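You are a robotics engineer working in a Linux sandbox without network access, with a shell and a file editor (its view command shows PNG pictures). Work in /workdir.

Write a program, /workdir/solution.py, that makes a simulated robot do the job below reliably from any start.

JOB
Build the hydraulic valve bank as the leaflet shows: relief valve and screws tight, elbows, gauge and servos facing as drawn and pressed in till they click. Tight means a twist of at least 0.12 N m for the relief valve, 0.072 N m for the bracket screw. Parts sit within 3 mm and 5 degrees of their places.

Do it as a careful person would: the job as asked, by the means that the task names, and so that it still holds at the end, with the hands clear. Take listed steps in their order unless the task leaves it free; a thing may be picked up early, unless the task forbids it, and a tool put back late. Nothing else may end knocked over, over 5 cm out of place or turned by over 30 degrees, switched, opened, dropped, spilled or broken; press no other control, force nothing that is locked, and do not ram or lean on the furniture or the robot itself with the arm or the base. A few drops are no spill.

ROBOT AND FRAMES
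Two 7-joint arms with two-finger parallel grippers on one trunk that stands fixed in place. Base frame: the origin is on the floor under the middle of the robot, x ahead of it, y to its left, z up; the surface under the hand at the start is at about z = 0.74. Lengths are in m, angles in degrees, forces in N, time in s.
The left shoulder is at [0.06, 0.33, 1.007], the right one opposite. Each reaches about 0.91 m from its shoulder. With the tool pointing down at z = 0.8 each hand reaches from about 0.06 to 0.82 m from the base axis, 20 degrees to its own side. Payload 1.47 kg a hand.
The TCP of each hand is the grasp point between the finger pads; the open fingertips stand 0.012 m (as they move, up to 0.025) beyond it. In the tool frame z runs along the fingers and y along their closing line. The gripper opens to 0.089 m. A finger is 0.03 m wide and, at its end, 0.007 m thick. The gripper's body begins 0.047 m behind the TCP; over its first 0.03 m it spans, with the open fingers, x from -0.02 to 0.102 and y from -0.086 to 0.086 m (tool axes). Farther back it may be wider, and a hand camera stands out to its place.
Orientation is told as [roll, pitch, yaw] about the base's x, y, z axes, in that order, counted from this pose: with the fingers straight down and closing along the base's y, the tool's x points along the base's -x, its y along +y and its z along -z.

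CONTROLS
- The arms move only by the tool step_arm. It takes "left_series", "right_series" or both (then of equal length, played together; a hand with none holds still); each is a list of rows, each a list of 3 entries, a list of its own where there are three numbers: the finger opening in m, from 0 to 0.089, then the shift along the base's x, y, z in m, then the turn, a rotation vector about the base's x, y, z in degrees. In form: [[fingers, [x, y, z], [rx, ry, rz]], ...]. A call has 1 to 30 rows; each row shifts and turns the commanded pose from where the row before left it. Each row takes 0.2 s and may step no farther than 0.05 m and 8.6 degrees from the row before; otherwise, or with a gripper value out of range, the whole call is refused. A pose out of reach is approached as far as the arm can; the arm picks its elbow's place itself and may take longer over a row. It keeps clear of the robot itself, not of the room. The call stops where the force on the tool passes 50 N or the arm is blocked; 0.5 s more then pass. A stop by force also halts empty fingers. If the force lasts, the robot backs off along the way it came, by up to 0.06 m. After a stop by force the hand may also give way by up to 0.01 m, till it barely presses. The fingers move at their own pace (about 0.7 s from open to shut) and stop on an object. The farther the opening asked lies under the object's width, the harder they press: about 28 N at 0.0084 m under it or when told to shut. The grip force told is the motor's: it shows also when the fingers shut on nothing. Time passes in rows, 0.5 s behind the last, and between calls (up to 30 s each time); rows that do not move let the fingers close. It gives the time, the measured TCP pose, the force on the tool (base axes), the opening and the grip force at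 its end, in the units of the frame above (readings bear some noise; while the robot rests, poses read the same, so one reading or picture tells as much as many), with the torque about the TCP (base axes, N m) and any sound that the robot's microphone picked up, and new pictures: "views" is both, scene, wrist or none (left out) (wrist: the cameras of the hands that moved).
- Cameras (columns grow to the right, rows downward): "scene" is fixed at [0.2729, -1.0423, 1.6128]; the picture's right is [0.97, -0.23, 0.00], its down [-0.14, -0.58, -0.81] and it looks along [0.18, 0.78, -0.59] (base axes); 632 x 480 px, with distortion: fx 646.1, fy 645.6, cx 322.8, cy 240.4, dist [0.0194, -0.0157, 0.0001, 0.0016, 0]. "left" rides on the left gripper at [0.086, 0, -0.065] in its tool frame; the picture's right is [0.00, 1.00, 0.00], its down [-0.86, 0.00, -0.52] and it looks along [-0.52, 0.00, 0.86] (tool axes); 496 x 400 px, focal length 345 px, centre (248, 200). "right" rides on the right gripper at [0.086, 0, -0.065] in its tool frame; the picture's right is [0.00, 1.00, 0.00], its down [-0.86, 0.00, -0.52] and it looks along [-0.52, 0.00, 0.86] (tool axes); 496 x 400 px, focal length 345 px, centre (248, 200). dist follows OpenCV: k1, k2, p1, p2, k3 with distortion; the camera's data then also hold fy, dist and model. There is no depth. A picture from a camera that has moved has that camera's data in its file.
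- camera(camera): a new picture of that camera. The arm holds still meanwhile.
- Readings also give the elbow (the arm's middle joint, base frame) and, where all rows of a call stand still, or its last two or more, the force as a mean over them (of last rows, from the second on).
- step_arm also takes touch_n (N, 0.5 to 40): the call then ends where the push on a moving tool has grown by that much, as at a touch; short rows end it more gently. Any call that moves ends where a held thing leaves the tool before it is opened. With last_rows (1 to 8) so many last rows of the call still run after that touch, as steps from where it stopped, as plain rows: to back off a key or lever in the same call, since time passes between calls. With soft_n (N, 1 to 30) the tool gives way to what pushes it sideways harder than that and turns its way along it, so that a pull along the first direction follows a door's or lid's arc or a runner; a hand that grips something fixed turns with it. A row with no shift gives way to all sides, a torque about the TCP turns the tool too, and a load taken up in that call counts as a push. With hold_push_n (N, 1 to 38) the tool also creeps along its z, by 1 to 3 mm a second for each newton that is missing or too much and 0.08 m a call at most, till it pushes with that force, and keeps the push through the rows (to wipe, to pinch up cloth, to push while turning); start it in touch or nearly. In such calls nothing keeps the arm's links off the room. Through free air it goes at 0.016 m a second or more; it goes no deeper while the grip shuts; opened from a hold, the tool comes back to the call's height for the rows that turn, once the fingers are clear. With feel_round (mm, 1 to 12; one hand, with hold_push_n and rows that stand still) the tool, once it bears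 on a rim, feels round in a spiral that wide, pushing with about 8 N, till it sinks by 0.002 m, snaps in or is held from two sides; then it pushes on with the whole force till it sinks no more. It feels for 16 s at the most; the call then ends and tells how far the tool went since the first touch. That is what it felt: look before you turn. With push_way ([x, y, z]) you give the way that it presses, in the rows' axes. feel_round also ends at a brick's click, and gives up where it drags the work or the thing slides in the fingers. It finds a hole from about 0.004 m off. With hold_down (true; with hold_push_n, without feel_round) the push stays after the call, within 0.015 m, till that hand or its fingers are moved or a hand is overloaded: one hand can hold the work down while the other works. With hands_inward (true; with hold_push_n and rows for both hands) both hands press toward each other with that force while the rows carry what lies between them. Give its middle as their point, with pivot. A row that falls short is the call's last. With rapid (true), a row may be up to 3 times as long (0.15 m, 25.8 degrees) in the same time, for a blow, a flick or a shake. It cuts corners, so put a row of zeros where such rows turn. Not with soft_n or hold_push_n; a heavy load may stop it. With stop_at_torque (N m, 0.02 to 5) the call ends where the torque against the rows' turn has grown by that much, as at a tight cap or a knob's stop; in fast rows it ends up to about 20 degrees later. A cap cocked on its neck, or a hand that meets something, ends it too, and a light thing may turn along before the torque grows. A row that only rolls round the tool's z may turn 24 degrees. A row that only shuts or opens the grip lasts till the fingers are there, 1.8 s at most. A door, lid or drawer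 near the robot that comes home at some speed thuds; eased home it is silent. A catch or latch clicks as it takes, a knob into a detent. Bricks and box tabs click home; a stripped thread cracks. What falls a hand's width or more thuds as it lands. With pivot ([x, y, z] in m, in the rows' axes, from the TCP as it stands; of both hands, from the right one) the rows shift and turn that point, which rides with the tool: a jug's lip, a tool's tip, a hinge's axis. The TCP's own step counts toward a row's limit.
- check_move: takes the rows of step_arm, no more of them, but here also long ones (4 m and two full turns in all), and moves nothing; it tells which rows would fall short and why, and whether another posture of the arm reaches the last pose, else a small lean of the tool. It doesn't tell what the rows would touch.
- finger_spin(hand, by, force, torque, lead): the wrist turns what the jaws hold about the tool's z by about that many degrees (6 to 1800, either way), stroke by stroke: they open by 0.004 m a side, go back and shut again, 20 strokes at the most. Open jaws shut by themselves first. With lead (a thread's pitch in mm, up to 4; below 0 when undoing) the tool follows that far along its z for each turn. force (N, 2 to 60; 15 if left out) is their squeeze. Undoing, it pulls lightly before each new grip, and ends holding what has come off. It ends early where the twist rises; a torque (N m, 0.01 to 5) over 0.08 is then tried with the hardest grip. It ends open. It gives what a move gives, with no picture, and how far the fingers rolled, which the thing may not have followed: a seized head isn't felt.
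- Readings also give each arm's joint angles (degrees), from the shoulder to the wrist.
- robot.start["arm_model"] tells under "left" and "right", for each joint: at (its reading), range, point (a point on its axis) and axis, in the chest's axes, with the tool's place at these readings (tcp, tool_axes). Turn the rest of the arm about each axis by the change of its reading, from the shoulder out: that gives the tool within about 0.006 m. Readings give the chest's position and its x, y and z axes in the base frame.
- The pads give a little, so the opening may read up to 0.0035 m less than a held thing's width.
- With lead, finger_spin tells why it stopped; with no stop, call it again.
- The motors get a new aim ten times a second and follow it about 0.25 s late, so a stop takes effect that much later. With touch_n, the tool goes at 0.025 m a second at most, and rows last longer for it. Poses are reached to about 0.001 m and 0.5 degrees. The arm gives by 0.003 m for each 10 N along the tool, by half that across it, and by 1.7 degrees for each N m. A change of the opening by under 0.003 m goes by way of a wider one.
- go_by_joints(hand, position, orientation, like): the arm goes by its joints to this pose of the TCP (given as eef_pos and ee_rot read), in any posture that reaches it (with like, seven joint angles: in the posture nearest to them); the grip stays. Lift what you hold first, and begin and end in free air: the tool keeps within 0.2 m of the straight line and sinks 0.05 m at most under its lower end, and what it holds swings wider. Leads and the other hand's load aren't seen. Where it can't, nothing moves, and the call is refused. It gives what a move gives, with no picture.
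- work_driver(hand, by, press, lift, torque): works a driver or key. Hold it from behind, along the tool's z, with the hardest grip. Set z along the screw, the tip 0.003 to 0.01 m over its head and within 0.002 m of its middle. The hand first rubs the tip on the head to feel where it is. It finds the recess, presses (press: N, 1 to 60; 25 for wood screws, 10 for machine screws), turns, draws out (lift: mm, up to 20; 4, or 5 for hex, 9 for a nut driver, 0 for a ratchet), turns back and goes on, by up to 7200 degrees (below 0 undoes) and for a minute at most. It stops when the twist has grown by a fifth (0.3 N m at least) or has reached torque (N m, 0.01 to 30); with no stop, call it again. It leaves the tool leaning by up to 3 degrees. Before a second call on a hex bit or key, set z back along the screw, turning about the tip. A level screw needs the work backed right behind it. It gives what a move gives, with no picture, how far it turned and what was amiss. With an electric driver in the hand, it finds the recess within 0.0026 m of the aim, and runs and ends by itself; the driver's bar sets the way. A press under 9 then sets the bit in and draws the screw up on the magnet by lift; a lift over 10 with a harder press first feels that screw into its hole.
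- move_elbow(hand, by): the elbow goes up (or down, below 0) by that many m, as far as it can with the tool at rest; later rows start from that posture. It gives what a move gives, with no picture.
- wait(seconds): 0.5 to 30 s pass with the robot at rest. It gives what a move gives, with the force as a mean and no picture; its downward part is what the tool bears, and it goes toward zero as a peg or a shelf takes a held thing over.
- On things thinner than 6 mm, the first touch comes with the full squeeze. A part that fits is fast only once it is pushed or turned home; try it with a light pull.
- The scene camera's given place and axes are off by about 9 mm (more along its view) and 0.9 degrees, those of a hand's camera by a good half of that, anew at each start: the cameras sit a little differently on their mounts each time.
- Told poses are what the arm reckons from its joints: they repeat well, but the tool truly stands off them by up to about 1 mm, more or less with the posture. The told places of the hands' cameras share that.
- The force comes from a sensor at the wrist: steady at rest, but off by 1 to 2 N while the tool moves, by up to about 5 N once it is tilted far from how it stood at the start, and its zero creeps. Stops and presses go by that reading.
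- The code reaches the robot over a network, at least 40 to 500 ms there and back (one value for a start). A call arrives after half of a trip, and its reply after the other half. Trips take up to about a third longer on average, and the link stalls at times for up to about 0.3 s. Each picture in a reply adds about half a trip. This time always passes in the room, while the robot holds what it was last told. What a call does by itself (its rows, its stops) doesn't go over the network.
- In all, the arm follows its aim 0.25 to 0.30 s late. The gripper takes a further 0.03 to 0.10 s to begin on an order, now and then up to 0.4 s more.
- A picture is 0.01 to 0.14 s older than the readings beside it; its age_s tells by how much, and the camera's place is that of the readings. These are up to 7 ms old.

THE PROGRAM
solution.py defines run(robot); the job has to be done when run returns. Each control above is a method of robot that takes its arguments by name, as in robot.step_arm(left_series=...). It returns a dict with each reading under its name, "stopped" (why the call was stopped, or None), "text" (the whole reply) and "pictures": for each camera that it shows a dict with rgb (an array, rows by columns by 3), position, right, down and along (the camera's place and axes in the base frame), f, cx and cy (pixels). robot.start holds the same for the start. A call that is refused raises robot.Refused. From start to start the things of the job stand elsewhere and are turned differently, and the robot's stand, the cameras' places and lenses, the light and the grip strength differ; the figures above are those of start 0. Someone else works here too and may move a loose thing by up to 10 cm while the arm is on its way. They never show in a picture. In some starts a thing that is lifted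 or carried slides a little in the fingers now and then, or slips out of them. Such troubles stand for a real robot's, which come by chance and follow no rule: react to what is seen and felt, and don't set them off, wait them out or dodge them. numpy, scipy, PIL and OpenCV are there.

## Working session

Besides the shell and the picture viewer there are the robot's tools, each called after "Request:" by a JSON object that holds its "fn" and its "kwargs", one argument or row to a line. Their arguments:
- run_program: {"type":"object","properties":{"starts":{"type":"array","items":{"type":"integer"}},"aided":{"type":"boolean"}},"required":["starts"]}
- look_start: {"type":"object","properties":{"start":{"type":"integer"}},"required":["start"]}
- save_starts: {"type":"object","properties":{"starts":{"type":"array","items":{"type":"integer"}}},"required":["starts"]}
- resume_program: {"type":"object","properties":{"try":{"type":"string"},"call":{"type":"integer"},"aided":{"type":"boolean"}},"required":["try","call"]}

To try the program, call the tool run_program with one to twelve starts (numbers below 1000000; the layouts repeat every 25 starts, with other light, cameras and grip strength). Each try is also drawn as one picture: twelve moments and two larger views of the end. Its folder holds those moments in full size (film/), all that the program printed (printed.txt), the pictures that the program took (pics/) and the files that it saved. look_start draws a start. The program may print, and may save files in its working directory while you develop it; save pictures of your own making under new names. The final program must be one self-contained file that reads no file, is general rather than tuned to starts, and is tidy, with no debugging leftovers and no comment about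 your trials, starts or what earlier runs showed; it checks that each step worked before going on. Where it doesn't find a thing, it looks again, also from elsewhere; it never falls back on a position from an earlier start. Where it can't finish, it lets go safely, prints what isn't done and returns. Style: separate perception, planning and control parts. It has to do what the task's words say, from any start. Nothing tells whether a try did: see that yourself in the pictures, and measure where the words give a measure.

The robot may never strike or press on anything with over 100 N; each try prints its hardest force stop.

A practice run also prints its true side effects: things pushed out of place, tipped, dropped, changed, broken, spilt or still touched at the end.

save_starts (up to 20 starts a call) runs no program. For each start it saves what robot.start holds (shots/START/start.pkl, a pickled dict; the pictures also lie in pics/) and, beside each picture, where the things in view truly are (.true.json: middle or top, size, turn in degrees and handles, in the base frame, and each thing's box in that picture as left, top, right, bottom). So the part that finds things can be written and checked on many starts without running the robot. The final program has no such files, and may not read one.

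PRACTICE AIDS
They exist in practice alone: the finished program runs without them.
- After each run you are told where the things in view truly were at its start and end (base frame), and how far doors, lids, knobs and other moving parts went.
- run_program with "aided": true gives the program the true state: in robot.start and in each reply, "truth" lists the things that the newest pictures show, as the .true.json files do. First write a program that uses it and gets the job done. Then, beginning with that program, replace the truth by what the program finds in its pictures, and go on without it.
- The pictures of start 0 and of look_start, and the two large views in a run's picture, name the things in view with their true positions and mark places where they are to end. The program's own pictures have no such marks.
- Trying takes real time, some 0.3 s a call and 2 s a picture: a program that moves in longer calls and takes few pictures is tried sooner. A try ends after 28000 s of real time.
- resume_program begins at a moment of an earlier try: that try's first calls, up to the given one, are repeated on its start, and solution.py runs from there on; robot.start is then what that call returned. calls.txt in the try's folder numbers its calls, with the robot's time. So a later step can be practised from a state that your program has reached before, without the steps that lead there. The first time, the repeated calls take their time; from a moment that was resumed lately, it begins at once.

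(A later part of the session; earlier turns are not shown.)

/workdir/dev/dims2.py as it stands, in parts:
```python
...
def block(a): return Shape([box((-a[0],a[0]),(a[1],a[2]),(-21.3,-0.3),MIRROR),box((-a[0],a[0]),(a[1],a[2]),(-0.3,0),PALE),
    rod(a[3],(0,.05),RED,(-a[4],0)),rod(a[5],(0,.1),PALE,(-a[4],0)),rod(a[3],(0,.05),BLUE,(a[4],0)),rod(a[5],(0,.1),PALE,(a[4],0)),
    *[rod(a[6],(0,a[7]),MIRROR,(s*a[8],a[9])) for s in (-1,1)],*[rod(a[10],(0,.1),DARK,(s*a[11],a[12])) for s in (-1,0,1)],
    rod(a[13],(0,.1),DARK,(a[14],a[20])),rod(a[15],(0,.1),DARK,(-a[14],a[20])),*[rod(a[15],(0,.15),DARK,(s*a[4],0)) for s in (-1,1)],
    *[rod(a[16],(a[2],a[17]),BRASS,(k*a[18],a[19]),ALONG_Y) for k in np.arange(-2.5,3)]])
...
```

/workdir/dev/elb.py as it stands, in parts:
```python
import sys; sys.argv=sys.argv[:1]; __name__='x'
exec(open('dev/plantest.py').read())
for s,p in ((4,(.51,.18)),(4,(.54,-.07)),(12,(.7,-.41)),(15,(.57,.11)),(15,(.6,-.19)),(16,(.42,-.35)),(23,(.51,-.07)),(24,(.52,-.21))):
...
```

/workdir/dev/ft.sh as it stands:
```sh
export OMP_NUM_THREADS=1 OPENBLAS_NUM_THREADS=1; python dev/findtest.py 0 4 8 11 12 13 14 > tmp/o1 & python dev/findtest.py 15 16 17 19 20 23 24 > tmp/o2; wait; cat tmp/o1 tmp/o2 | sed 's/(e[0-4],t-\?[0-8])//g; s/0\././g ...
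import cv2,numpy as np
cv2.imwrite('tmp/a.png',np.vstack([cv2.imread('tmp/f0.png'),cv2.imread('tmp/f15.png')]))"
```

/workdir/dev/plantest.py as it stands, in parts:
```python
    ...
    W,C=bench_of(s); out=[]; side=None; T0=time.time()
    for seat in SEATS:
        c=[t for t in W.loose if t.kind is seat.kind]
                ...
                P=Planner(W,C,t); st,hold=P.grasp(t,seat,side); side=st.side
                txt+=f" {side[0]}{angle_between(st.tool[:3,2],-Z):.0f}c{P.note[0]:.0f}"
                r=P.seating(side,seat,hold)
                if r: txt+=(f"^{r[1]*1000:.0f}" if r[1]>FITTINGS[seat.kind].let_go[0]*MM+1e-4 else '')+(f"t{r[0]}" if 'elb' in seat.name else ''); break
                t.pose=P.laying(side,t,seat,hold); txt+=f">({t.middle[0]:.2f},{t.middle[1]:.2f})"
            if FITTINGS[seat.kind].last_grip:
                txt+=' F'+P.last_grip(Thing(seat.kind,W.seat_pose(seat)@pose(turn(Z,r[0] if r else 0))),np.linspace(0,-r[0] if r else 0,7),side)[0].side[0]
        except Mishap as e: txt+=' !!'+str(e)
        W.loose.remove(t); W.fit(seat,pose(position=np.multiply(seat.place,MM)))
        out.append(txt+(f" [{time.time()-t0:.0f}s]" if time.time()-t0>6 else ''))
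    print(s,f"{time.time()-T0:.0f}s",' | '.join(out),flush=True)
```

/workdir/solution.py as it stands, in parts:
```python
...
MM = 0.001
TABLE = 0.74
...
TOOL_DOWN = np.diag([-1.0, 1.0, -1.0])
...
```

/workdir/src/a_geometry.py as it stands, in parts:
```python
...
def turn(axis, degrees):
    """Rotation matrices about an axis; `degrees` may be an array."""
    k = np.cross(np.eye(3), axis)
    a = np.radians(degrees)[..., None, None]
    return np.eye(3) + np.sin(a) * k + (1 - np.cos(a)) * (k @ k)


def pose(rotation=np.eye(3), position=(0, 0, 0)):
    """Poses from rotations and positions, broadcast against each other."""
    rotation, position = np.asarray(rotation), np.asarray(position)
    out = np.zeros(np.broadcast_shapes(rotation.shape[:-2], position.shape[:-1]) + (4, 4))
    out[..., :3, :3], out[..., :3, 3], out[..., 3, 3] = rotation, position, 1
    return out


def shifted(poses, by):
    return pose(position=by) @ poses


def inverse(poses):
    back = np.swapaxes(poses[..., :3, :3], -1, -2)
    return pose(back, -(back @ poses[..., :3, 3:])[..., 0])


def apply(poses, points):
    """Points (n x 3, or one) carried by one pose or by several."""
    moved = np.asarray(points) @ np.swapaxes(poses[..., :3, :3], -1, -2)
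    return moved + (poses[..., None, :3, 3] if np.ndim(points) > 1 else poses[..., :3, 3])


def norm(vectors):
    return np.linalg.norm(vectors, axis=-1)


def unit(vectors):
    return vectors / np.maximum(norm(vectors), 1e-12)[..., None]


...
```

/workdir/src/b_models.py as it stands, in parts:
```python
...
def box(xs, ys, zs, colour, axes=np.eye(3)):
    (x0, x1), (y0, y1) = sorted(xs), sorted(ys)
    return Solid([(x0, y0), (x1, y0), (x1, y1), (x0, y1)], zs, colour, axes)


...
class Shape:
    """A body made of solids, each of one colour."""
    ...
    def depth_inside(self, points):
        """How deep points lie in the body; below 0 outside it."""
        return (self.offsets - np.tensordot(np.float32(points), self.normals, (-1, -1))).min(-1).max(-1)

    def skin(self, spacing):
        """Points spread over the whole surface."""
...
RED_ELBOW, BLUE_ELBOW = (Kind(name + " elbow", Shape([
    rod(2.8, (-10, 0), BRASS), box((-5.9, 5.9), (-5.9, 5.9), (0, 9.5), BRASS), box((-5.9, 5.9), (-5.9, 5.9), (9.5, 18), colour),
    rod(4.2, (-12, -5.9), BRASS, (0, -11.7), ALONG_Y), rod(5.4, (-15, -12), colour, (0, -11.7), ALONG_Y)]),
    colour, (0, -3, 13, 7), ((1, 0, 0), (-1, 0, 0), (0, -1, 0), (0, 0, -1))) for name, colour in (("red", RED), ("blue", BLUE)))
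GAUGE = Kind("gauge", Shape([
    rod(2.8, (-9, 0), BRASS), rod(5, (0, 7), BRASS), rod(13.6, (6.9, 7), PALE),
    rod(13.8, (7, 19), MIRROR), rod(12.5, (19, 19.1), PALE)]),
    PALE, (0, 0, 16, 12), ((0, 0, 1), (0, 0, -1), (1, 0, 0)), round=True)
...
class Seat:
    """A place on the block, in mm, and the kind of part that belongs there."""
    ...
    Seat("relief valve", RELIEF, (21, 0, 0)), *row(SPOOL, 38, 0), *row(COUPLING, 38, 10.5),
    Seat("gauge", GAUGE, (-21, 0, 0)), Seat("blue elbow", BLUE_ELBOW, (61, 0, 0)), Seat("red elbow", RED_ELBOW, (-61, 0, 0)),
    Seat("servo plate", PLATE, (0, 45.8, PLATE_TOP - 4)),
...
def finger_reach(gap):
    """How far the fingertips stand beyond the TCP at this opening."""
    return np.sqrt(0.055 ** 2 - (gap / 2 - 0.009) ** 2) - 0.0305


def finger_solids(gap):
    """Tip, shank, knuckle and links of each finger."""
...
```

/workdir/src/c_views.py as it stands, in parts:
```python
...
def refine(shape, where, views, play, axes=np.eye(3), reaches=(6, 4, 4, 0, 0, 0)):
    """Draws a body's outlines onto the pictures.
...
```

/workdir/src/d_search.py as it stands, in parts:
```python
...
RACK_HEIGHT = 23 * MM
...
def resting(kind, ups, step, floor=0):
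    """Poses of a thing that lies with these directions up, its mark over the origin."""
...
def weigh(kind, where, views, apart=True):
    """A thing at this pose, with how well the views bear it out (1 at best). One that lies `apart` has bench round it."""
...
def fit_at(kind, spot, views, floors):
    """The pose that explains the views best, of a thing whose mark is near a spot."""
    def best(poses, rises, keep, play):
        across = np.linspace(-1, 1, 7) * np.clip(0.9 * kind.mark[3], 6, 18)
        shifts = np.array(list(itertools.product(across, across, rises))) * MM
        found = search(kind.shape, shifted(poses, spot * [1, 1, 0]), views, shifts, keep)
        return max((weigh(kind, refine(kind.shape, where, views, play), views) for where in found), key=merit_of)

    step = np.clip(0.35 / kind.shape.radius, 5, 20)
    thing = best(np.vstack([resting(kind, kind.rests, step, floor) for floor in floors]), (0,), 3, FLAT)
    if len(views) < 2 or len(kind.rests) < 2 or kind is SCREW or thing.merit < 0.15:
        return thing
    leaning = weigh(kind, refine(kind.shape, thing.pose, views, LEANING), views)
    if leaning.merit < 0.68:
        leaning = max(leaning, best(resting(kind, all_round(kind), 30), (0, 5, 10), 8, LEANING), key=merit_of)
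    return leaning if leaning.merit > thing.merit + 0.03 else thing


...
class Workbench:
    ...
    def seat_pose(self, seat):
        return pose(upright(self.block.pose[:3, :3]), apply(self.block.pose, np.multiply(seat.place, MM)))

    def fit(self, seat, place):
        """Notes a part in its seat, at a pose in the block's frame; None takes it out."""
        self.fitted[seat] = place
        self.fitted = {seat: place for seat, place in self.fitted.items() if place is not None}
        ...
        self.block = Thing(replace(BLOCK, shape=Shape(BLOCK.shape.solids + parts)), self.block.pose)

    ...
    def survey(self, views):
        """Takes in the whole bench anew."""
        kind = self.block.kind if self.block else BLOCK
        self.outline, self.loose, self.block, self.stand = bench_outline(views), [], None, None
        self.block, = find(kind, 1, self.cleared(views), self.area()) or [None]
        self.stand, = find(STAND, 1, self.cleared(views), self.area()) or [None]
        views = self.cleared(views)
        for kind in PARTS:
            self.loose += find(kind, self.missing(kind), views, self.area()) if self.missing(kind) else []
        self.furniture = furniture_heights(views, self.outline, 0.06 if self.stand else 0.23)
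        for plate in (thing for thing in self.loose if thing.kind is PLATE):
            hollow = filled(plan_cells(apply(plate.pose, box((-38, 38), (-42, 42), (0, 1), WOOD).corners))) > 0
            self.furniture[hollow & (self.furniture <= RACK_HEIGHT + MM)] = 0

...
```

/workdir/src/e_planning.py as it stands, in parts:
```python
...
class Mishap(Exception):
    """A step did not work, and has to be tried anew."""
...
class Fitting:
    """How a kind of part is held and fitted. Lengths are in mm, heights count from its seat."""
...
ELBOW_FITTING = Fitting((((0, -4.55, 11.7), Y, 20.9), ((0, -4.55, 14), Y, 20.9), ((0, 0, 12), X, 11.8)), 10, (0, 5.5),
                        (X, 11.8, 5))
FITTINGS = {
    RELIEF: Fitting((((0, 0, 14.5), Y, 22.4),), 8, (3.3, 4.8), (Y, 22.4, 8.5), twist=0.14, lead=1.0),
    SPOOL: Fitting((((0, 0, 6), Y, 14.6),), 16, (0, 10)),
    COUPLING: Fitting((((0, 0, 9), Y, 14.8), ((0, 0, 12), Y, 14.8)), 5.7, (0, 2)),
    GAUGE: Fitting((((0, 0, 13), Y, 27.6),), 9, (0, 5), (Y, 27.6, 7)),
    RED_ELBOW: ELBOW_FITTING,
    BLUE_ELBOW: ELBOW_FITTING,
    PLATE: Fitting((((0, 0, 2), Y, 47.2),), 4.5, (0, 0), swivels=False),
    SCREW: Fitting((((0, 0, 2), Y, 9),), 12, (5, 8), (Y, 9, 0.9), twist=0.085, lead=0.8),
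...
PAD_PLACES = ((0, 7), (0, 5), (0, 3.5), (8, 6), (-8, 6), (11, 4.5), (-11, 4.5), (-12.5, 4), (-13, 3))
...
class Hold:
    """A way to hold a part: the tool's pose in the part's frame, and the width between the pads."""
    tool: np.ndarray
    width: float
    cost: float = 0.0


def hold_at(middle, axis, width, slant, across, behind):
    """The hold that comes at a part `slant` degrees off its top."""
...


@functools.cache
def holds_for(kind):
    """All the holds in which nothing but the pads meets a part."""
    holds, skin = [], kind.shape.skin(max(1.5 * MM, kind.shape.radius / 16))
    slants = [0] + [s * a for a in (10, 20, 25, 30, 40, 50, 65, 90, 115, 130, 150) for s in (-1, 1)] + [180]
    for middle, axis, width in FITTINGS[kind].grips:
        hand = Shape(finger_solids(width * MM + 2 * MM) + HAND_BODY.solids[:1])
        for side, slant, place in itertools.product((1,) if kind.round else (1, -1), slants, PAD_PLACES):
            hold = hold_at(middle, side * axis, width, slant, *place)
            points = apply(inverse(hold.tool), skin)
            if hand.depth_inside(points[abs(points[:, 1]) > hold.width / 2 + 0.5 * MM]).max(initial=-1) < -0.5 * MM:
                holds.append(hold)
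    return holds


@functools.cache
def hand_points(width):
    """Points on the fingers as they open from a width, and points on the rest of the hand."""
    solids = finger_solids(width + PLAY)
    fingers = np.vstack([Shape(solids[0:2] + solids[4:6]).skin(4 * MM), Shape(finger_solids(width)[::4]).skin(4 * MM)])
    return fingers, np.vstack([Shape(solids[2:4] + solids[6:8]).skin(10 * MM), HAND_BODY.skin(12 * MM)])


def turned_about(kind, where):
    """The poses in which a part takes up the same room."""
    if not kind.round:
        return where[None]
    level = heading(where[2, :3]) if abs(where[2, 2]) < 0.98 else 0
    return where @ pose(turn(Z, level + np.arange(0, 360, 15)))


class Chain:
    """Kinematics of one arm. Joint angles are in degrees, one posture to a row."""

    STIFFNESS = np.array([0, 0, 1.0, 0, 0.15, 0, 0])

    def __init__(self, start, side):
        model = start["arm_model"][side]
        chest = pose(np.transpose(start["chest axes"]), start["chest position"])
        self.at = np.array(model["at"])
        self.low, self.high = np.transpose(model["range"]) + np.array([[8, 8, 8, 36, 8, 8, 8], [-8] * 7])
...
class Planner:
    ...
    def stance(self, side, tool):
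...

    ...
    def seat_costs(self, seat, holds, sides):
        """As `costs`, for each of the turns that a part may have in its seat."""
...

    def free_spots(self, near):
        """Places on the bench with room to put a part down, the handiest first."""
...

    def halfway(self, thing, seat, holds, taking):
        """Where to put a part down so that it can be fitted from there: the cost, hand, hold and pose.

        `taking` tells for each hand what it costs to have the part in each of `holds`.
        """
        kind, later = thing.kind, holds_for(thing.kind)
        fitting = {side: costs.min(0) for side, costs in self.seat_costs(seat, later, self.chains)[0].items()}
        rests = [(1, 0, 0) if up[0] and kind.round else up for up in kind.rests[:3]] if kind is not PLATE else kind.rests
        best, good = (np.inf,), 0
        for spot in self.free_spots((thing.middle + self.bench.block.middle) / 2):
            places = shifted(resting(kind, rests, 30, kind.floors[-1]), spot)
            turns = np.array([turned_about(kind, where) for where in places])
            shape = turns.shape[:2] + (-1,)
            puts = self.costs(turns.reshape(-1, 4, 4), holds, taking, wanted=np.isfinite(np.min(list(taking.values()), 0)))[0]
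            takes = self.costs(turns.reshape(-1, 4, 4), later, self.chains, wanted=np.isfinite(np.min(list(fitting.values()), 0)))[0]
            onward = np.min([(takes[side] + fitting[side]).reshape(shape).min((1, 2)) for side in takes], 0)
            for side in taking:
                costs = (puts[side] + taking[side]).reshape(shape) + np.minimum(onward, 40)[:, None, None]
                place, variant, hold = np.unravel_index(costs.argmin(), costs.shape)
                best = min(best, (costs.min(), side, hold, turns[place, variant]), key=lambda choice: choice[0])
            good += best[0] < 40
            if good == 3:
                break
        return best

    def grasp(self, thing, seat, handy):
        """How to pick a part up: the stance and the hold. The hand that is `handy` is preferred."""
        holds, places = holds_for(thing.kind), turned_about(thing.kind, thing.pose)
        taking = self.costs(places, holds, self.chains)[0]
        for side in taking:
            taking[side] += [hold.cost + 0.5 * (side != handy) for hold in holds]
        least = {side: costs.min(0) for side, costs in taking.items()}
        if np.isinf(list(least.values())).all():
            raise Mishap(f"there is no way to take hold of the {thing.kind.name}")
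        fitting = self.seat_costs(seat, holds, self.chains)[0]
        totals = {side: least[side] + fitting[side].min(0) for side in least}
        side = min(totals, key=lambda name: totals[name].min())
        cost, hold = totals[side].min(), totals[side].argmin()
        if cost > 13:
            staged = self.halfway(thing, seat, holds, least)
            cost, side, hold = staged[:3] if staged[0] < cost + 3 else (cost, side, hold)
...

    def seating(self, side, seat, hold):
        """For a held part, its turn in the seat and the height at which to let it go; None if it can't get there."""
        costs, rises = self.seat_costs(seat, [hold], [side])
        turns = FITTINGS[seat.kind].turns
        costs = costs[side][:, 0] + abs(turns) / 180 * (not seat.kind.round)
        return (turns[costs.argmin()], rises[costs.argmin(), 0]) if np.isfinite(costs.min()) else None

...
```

```bash
cd /workdir; python - <<'E'
p='src/e_planning.py'; s=open(p).read()
s=s.replace('''    PLATE: Fitting((((0, 0, 2), Y, 47.2),), 4.5''','''    PLATE: Fitting((((0, 0, 2), Y, 47.2), ((0, -0.4, 2), X, 55.2)), 4.5''')
s=s.replace('''    width: float
    cost: float = 0.0
''','''    width: float
    cost: float = 0.0
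    rough: bool = False
''')
a=s.index('@functools.cache\ndef holds_for'); b=s.index('@functools.cache\ndef hand_points')
s=s[:a]+'''@functools.cache
def skin_of(kind):
    return kind.shape.skin(max(1.5 * MM, kind.shape.radius / 40))


@functools.cache
def holds_for(kind):
    """All the holds in which nothing but the pads meets a part."""
    holds, margin = [], max(0.5 * MM, kind.shape.radius / 50)
    slants = [0] + [s * a for a in (10, 20, 25, 30, 40, 50, 65, 90, 115, 130, 150) for s in (-1, 1)] + [180]
    for middle, axis, width in FITTINGS[kind].grips:
        hand = Shape(finger_solids(width * MM + 4 * margin) + HAND_BODY.solids[:1])
        for side, slant, place in itertools.product((1,) if kind.round else (1, -1), slants, PAD_PLACES):
            hold = hold_at(middle, side * axis, width, slant, *place)
            points = apply(inverse(hold.tool), skin_of(kind))
            if hand.depth_inside(points[abs(points[:, 1]) > hold.width / 2 + 1.5 * margin]).max(initial=-1) < -margin:
                holds.append(hold)
    return holds


def rough_holds(thing):
    """Holds at any heading, on whatever stands out of a part as it lies. They only serve to get it out of a tight spot."""
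    holds, points = [], apply(thing.pose, skin_of(thing.kind)) - thing.middle
    for yaw, tilt in itertools.product(range(0, 360, 15), (0, -20, 20)):
        rotation = turn(Z, yaw) @ turn(Y, tilt) @ TOOL_DOWN
        x, y, z = (points @ rotation).T
        for across, depth in itertools.product(np.array([0, -8, 8, -13, 13]) * MM, np.array([5, 7, 9, 12, 16]) * MM):
            covered = (abs(x - across) < 14 * MM) & (z < z.min() + depth - MM)
            if covered.sum() > 8:
                low, high = y[covered].min(), y[covered].max()
                one, other = (np.c_[x, z][covered & (abs(y - face) < 0.7 * MM)] for face in (low, high))
                skew, width = norm(one[:, None] - other).min() / (high - low + MM), np.ceil((high - low) / (2 * MM)) * 2 * MM
                place = thing.middle + rotation @ [across, (low + high) / 2, z.min() + depth - finger_reach(width)]
                cost = 10 * skew + 20 * MM / depth + (abs(across) + abs(one[:, 0].mean() + other[:, 0].mean())) / (8 * MM)
                if skew < 0.4 and 4 * MM < width < 0.07:
                    holds.append(Hold(inverse(thing.pose) @ pose(rotation, place), width, cost, rough=True))
    return holds


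'''+s[b:]
a=s.index('    def halfway'); b=s.index('    def seating')
s=s[:a]+'''    def halfway(self, thing, seat, holds, taking):
        """Where to put a part down so that it can be fitted from there: the cost, hand, hold and pose.

        `taking` tells for each hand what it costs to have the part in each of `holds`.
        """
        kind, later = thing.kind, holds_for(thing.kind)
        fitting = {side: costs.min(0) for side, costs in self.seat_costs(seat, later, self.chains)[0].items()}
        fittable, least = np.isfinite(np.min(list(fitting.values()), 0)), np.min(list(taking.values()), 0)
        takable = np.isfinite(least) & (least <= np.sort(least)[:10 if holds[0].rough else 120].max())
        rests = [thing.pose[2, :3]] if holds[0].rough else [(1, 0, 0) if up[0] and kind.round else up for up in kind.rests[:3]]
        best, good = (np.inf,), 0
        for spot in self.free_spots((thing.middle + self.bench.block.middle) / 2):
            places = shifted(resting(kind, rests, 30, kind.floors[-1]), spot)
            turns = np.array([turned_about(kind, where) for where in places])
            shape = turns.shape[:2] + (-1,)
            puts = self.costs(turns.reshape(-1, 4, 4), holds, taking, np.array([0, 1.5, 3]) * MM, takable)[0]
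            takes = self.costs(turns.reshape(-1, 4, 4), later, self.chains, wanted=fittable)[0]
            onward = np.min([(takes[side] + fitting[side]).reshape(shape).min((1, 2)) for side in takes], 0)
            for side in taking:
                costs = (puts[side] + taking[side]).reshape(shape) + np.minimum(onward, 40)[:, None, None]
                place, variant, hold = np.unravel_index(costs.argmin(), costs.shape)
                best = min(best, (costs.min(), side, hold, turns[place, variant]), key=lambda choice: choice[0])
            good += best[0] < 40 or holds[0].rough
            if good == 3:
                break
        return best

    def grasp(self, thing, seat, handy):
        """How to pick a part up: the stance and the hold. The hand that is `handy` is preferred."""
        for holds in (holds_for(thing.kind), None):
            places = turned_about(thing.kind, thing.pose) if holds else thing.pose[None]
            holds = holds or rough_holds(thing)
            taking = self.costs(places, holds, self.chains)[0] if holds else {}
            for side in taking:
                taking[side] += [hold.cost + 0.5 * (side != handy) for hold in holds]
            least = {side: costs.min(0) for side, costs in taking.items()}
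            if np.isinf(list(least.values())).all():
                continue
            choices = [(np.inf,)]
            if not holds[0].rough:
                for side, costs in self.seat_costs(seat, holds, self.chains)[0].items():
                    totals = least[side] + costs.min(0)
                    choices.append((totals.min() + 3, side, totals.argmin()))
            if min(choices)[0] > 16:
                choices.append(self.halfway(thing, seat, holds, least)[:3])
            self.note = min(choices) #DBG
            if np.isfinite(min(choices)[0]):
                _, side, hold = min(choices)
                tool = places[taking[side][:, hold].argmin()] @ holds[hold].tool
                return self.stance(side, tool), replace(holds[hold], tool=inverse(thing.pose) @ tool)
        raise Mishap(f"there is no way to take hold of the {thing.kind.name}")

'''+s[b:]
s=s.replace('''        return (turns[costs.argmin()], rises[costs.argmin(), 0]) if np.isfinite(costs.min()) else None''','''        return (turns[costs.argmin()], rises[costs.argmin(), 0]) if np.isfinite(costs.min()) and not hold.rough else None''')
s+='''

def leaning_side(servo):
    """A servo that lies on its side goes in with the hand leaning toward one end of the block: +1 or -1."""
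    return np.round(servo.pose[2, 0])


def next_task(bench):
    """The seat to fill next, and the loose parts that would do, the best first.

    The servos' seats are taken in such an order that the hand always leans over an empty one.
    """
    seats = [seat for seat in SEATS if seat not in bench.fitted]
    seats = [seat for seat in seats if seat.kind is seats[0].kind]
    parts = [thing for thing in bench.loose if thing.kind is seats[0].kind]
    if seats[0].kind is not SERVO:
        return seats[0], sorted(parts, key=lambda thing: norm(thing.middle - bench.seat_pose(seats[0])[:3, 3]))
    taken = sum(seat.place[0] for seat in bench.fitted if seat.kind is SERVO)
    way = -np.sign(taken) or np.sign(sum(map(leaning_side, parts))) or 1
    return min(seats, key=lambda seat: way * seat.place[0]), sorted(parts, key=lambda thing: way * leaning_side(thing))
'''
open(p,'w').write(s)
p='src/d_search.py'; s=open(p).read()
s=s.replace('''            self.furniture[hollow & (self.furniture <= RACK_HEIGHT + MM)] = 0''','''            self.furniture[hollow & (abs(self.furniture - RACK_HEIGHT) < MM)] = 5 * MM''')
s=s.replace('''    return leaning if leaning.merit > thing.merit + 0.03 else thing
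''','''    if leaning.merit < thing.merit + 0.03:
        return thing
    sunk = max(0, TABLE - apply(leaning.pose, kind.shape.corners)[:, 2].min())
    return weigh(kind, refine(kind.shape, shifted(leaning.pose, sunk * Z), views, (3, 3, 0.3, 2, 2, 5), reaches=(4, 0, 0)), views)
''')
open(p,'w').write(s)
p='dev/plantest.py'; s=open(p).read()
a=s.index('    for seat in SEATS:'); b=s.index('        try:')
s=s[:a]+'''    while len(W.fitted)<len(SEATS):
        seat,c=next_task(W)
        if not c: out.append(seat.name+' MISSING'); W.fit(seat,pose(position=np.multiply(seat.place,MM))); continue
        t=c[0]; t0=time.time(); txt=seat.name[:3]+seat.name[-1]
        if t.kind is SCREW and t.pose[2,2]<0: t.pose=shifted(resting(SCREW,[(0,0,1)],360)[0],t.middle*[1,1,0])
'''+s[b:]
s=s.replace('''c{P.note[0]:.0f}"''','''c{P.note[0]:.0f}"+'R'*hold.rough''')
s=s.replace('''txt+=f">({t.middle[0]:.2f},{t.middle[1]:.2f})"''','''txt+=f">({t.middle[0]:.2f},{t.middle[1]:.2f})"
                up=max(t.kind.rests,key=lambda u:unit(np.array(u,float))@t.pose[2,:3])
                if hold.rough:
                    if t.kind is SERVO: up=(np.sign(t.pose[2,0]),0,0)
                    cand=shifted(resting(t.kind,[up],10),t.middle*[1,1,0]); t.pose=cand[np.argmax((cand[:,:3,:3]*t.pose[:3,:3]).sum((1,2)))]''')
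s=s.replace("out.append(txt+","if 'r0c' not in txt[:9] and 'l0c' not in txt[:9] or '>' in txt or '!' in txt: out.append(txt+")
open(p,'w').write(s)
E
bash dev/ft.sh | cut -c1-250;  export OMP_NUM_THREADS=1 OPENBLAS_NUM_THREADS=1; (timeout 450 python dev/plantest.py 8 0 4 11 > tmp/o1 2>&1 & timeout 450 python dev/plantest.py 12 13 19 23 > tmp/o2 2>&1; wait); cat tmp/o1 tmp/o2
```

```text
0 12s blo:.93/.43 sta:.57 pla:.65 ser:.82,.78,.73 elb:.75(e6,t0) elb:.68 cou:.85,.84,.81 val:.78 gau:.96,n2 spo:.85,.84,.74 scr:.55,.54
4 19s blo:.94/.48 sta:.60 pla:.65 ser:.80,.78,.78 elb:.70 elb:.50 cou:.85,.74,.74 val:.87 gau:.95,n-11 spo:.81,.81,.80 scr:.74,.68
8 18s blo:.93/.41 sta:.59/.33 pla:.74 ser:.83,.82,.79 elb:.70/.32 elb:.68 cou:.85,.82,.81 val:.90 gau:.92,n1 spo:.91,.89,.86 scr:.65,.61
11 18s blo:.94/.62 sta:.76 pla:.50 ser:.87,.80,.74 elb:.67 elb:.67 cou:.80,.79,.78 val:.85 gau:.99,n-1 spo:.85,.84,.70 scr:.71,.68
12 14s blo:.93/.30 sta:.71 pla:.76 ser:.85,.85,.81 elb:.74 elb:.69 cou:.85,.85,.75 val:.81 gau:.98,n1 spo:.88,.87,.86/.32 scr:.60,.58/.47
13 14s blo:.93/.54 sta:.50 pla:.71 ser:.83,.77,.76 elb:.70 elb:.72(e5,t0) cou:.80,.78,.78 val:.72 gau:.96,n-0 spo:.83,.68,.56 scr:.70,.70
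14 16s blo:.93/.63 sta:.67/.32 pla:.61 ser:.83,.82,.82 elb:.74 elb:.70 cou:.83,.82,.78 val:.81 gau:.98,n1 spo:.88,.84,.84 scr:.76,.74
15 16s blo:.95/.52 sta:.60 pla:.44 ser:.83,.82,.81 elb:.71 elb:.63 cou:.83,.79,.79 val:.87 gau:.75,nodial spo:.90,.86,.81 scr:.67,.66
16 17s blo:.93/.39 sta:.78/.39 pla:.80 ser:.85,.82,.79/.32 elb:.62(e7,t-7) elb:.74(e6,t0)/.64 cou:.80,.80,.76 val:.84 gau:.98,n-2 spo:.90,.89,.87 scr:.62,.59
17 17s blo:.92/.53 sta:.55/.36 pla:.65 ser:.83,.81,.67 elb:.69 elb:.58(e573,t-0) cou:.84,.83,.78 val:.90 gau:.99,n-1 spo:.87,.87,.86 scr:.60,.53
19 18s blo:.93/.45 sta:.75 pla:.49 ser:.83,.82,.79 elb:.73 elb:.70 cou:.81,.79,.77 val:.87 gau:.98,n-0/.32 spo:.84,.82,.82 scr:.76,.60
20 16s blo:.88/.49 sta:.76 pla:.71 ser:.83,.82,.81 elb:.73 elb:.68 cou:.85,.83,.83 val:.83 gau:.99,n-1 spo:.85,.85,.82 scr:.65,.65
23 17s blo:.93/.47 sta:.43 pla:.77 ser:.87,.85,.84/.34 elb:.72 elb:.70 cou:.84,.81,.79/.31 val:.86 gau:.99,n-4 spo:.88,.87,.87 scr:.68,.65/.52
24 16s blo:.93/.45 sta:!MISSING/.42 pla:!MISSING/.34 ser:.81,.80,.79 elb:.68 elb:.55(e7,t-11) cou:.79,.77,.74 val:.81 gau:.93,n2 spo:.85,.82,.80 scr:.69!MISSING
8 79s gaue l1c5 Fl | bluw r0c9>(0.45,-0.13) r65c11t75 Fr [23s] | redw r0c8R>(0.45,-0.13) r65c10^3t-15 Fr [19s] | ser3 l0c6>(0.56,0.26) l65c9^2 Fl | ser2 l0c5>(0.46,0.04) r65c10^2 Fr | ser1 r0c6>(0.46,0.04) r65c9^2 Fr
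0 70s spo2 r1c5^1 | bluw r65c12^3t0 Fr | redw r0c5>(0.47,0.06) r65c10t0 Fr [24s] | bra1 r20c6 Fr | ser3 l0c4R>(0.54,0.14) l0c5>(0.47,0.09) r65c9^2 Fr [10s] | ser2 l65c10^2 Fl | ser1 l40c12>(0.47,0.09) l65c9^2 Fl
/workdir/src/b_models.py:193: RuntimeWarning: invalid value encountered in sqrt
  return np.sqrt(0.055 ** 2 - (gap / 2 - 0.009) ** 2) - 0.0305
4 58s spo1 r10c6^3 | spo2 l10c6^3 | spo3 l10c7^4 | cou2 l22c6 | cou3 l10c5 | gaue l2c5 Fl | bluw r21c9t-90 Fr [6s] | redw r65c10^3t45 !!the red elbow can't be reached from above [6s] | sere l20c8R>(0.56,-0.05) l20c10R>(0.56,-0.06) l20c10R>(0.56,-0.06) l20c10R>(0.56,-0.06) [11s] | ser3 l65c9^2 Fr | ser2 l65c9^2 Fr | ser1 l0c6R>(0.57,-0.01) l65c9^2 Fl
11 65s bluw r65c10t90 Fr [6s] | redw r0c8R>(0.51,-0.04) r65c10^3t45 !!the red elbow can't be reached from above [21s] | sere r10c4 | ser3 r0c5>(0.49,-0.15) r65c9^2 Fr | ser2 r0c5>(0.50,-0.07) l65c9^2 Fl | ser1 l20c6R>(0.53,0.01) l65c9^2 Fl
12 66s spo3 r10c7^4 | cou2 r1c5 | gaue r10c5 Fr | bluw r65c11t120 Fr [6s] | redw r0c9>(0.41,-0.44) r65c10^3t-15 Fr [24s] | ser3 r0c6R>(0.41,-0.39) r65c9^2 Fr | ser2 r40c8>(0.69,-0.44) r60c9^3 Fr | ser1 r20c6R>(0.60,-0.60) r65c10^2 Fr
13 94s spo2 l7c11>(0.51,-0.07) r65c14^10 [15s] | cou1 l10c5 | cou3 l10c5 | bluw r0c7>(0.51,0.12) r65c10t0 Fr [24s] | redw r0c6>(0.53,-0.36) r65c10t15 Fr [25s] | sere r10c4 | ser3 l25c7>(0.60,0.37) l65c9^2 Fl | ser2 l0c5>(0.51,-0.05) l60c9^3 Fl | ser1 l65c11 Fl
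/workdir/src/b_models.py:193: RuntimeWarning: invalid value encountered in sqrt
  return np.sqrt(0.055 ** 2 - (gap / 2 - 0.009) ** 2) - 0.0305
19 103s rele r10c5 Fl | spo1 r1c5^1 | spo2 l10c6^3 | cou3 l11c5 | bluw r0c8>(0.55,-0.07) l60c11^6t165 Fl [28s] | redw l0c6>(0.55,-0.07) r65c11^3t-15 Fr [27s] | sere r20c11R>(0.54,-0.07) r20c10R>(0.54,-0.07) r20c10R>(0.54,-0.07) r20c10R>(0.54,-0.07) [10s] | ser3 r0c6>(0.57,0.08) r65c9^2 Fr | ser2 r25c6>(0.54,-0.09) r65c9^2 Fr | ser1 l50c10>(0.56,0.08) r65c9^2 Fr
23 67s cou3 l4c5 | gaue r25c7 Fr | bluw r65c10t0 Fr | redw r0c10>(0.56,0.14) r65c11^1t15 Fr [23s] | sere l40c8 | ser3 l1c5 Fl | ser2 l25c7>(0.56,0.39) l65c9^2 Fl | ser1 l0c5>(0.60,0.39) l65c9^2 Fl
```

```bash
cd /workdir; python - <<'E'
p='src/e_planning.py'; s=open(p).read()
s=s.replace("(X, 11.8, 5))","(X, 11.8, 9))").replace("(Y, 27.6, 7))","(Y, 27.6, 10))")
s=s.replace('''                place = thing.middle + rotation @ [across, (low + high) / 2, z.min() + depth - finger_reach(width)]
                cost = 10 * skew + 20 * MM / depth + (abs(across) + abs(one[:, 0].mean() + other[:, 0].mean())) / (8 * MM)
                if skew < 0.4 and 4 * MM < width < 0.07:
''','''                if skew < 0.4 and 4 * MM < width < 0.07:
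                    place = thing.middle + rotation @ [across, (low + high) / 2, z.min() + depth - finger_reach(width)]
                    cost = 10 * skew + 20 * MM / depth + (abs(across) + abs(one[:, 0].mean() + other[:, 0].mean())) / (8 * MM)
''')
s=s.replace('''                taking[side] += [hold.cost + 0.5 * (side != handy) for hold in holds]
''','''                taking[side] += [hold.cost + 0.5 * (side != handy) for hold in holds]
                taking[side] += 3 * (thing.kind is GAUGE) * abs(places[:, None, :3, 0] @ thing.pose[:3, 1])
''')
s=s.replace("abs(turns) / 180 * (not seat.kind.round)","abs(turns) / 90 * FITTINGS[seat.kind].clicks")
open(p,'w').write(s)
p='src/d_search.py'; s=open(p).read()
s=s.replace("box((-38, 38), (-42, 42)","box((-41, 41), (-42, 42)")
open(p,'w').write(s)
p='src/b_models.py'; s=open(p).read()
s=s.replace('''    Seat("gauge", GAUGE, (-21, 0, 0)), Seat("blue elbow", BLUE_ELBOW, (61, 0, 0)), Seat("red elbow", RED_ELBOW, (-61, 0, 0)),''','''    Seat("blue elbow", BLUE_ELBOW, (61, 0, 0)), Seat("red elbow", RED_ELBOW, (-61, 0, 0)), Seat("gauge", GAUGE, (-21, 0, 0)),''')
open(p,'w').write(s)
E
ls start0 start0/pics tmp | head -60
```

```text
start0:
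pics

start0/pics:
000_left.json
000_left.png
000_right.json
000_right.png
000_scene.json
000_scene.png

tmp:
a.png
area0.png
area11.png
area12.png
area13.png
area14.png
area15.png
area16.png
area17.png
area19.png
area20.png
area23.png
area24.png
area4.png
area8.png
b.png
f0.png
f15.png
fcal.pkl
found0.pkl
found11.pkl
found12.pkl
found13.pkl
found14.pkl
found15.pkl
found16.pkl
found17.pkl
found19.pkl
found20.pkl
found23.pkl
found24.pkl
found4.pkl
found8.pkl
labels.npz
m0.png
m1.png
m2.png
m3.png
m4.png
n0.png
n15.png
n19.png
o1
o2
s0.png
s1.png
t.py
```

```bash
cd /workdir; grep -rhoE "(stopped|heard|felt|short|refus)[^|']{0,170}" runs/*/printed.txt runs/*/log.txt 2>/dev/null | sed -E 's/[0-9.]+/N/g' | sort | uniq -c | sort -rn | head -30; grep -n "feel" dev/base.py
```

```text
     22 stopped in row N (right hand): the force on the tool changed by as much as was asked; the commanded pose now lies on the row
      6 stopped: the twist at the wrist rose to the torque asked for
      2 stopped in row N (right hand): the held thing left the tool; the commanded pose is now the measured one
      1 stopped: the twist has grown
      1 stopped: the jaws are shut, and hold nothing
      1 stopped in row N (right hand): the force on the tool passed its limit at N N (the readings are from after the stop); the commanded pose is now the measured one
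      1 stopped in row N (left hand): the force on the tool changed by as much as was asked; the commanded pose now lies on the row
      1 stopped
      1 short: row N (row N: the arm is stretched; short by N m and N degrees; no clear posture reaches the last pose from here) dict_keys([
      1 short: row N (row N: joint N, N at its end (N is at the shoulder); short by N m and N degrees; another posture of the arm reaches the last pose)
      1 short
      1 heard: snap
      1 felt tN e(N,-N,N) f[-N -N  N] tzN gN the right tool went since the first touch: [N, N, N]
      1 felt tN e(N,-N,-N) f[N N N] tzN gN the right tool went since the first touch: [N, -N, -N]
      1 felt tN e(N,-N,-N) f[N N N] tzN gN the left tool went since the first touch: [N, -N, -N]
      1 felt tN e(-N,N,N) f[N N N] tzN gN the right tool went since the first touch: [-N, N, -N]
      1 felt tN e(-N,N,-N) f[-N  N  N] tzN gN the right tool went since the first touch: [-N, N, -N]
      1 felt N: tN p[N N N] r[N, -N, -N] f[ N -N  N] tq[ N -N -N] gapN gN the right tool went since the first touch: [N, -N, 
67:def put(a,p,ztcp,yaw,clear,push=8,feel=4,up=0.86):
71:    if feel and a.p[2]-ztcp>0.002:
72:        a.by(n=2,hold_push_n=push,feel_round=feel); a.show('felt %.1f'%((a.p[2]-ztcp)*1000))
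102:def put(a,P,zt,yaw,clear,push=8,feel=4,up=0.87,enter=0.003):
107:        a.by(n=2,hold_push_n=push,feel_round=feel); brief(a,'felt',zt,P)
```

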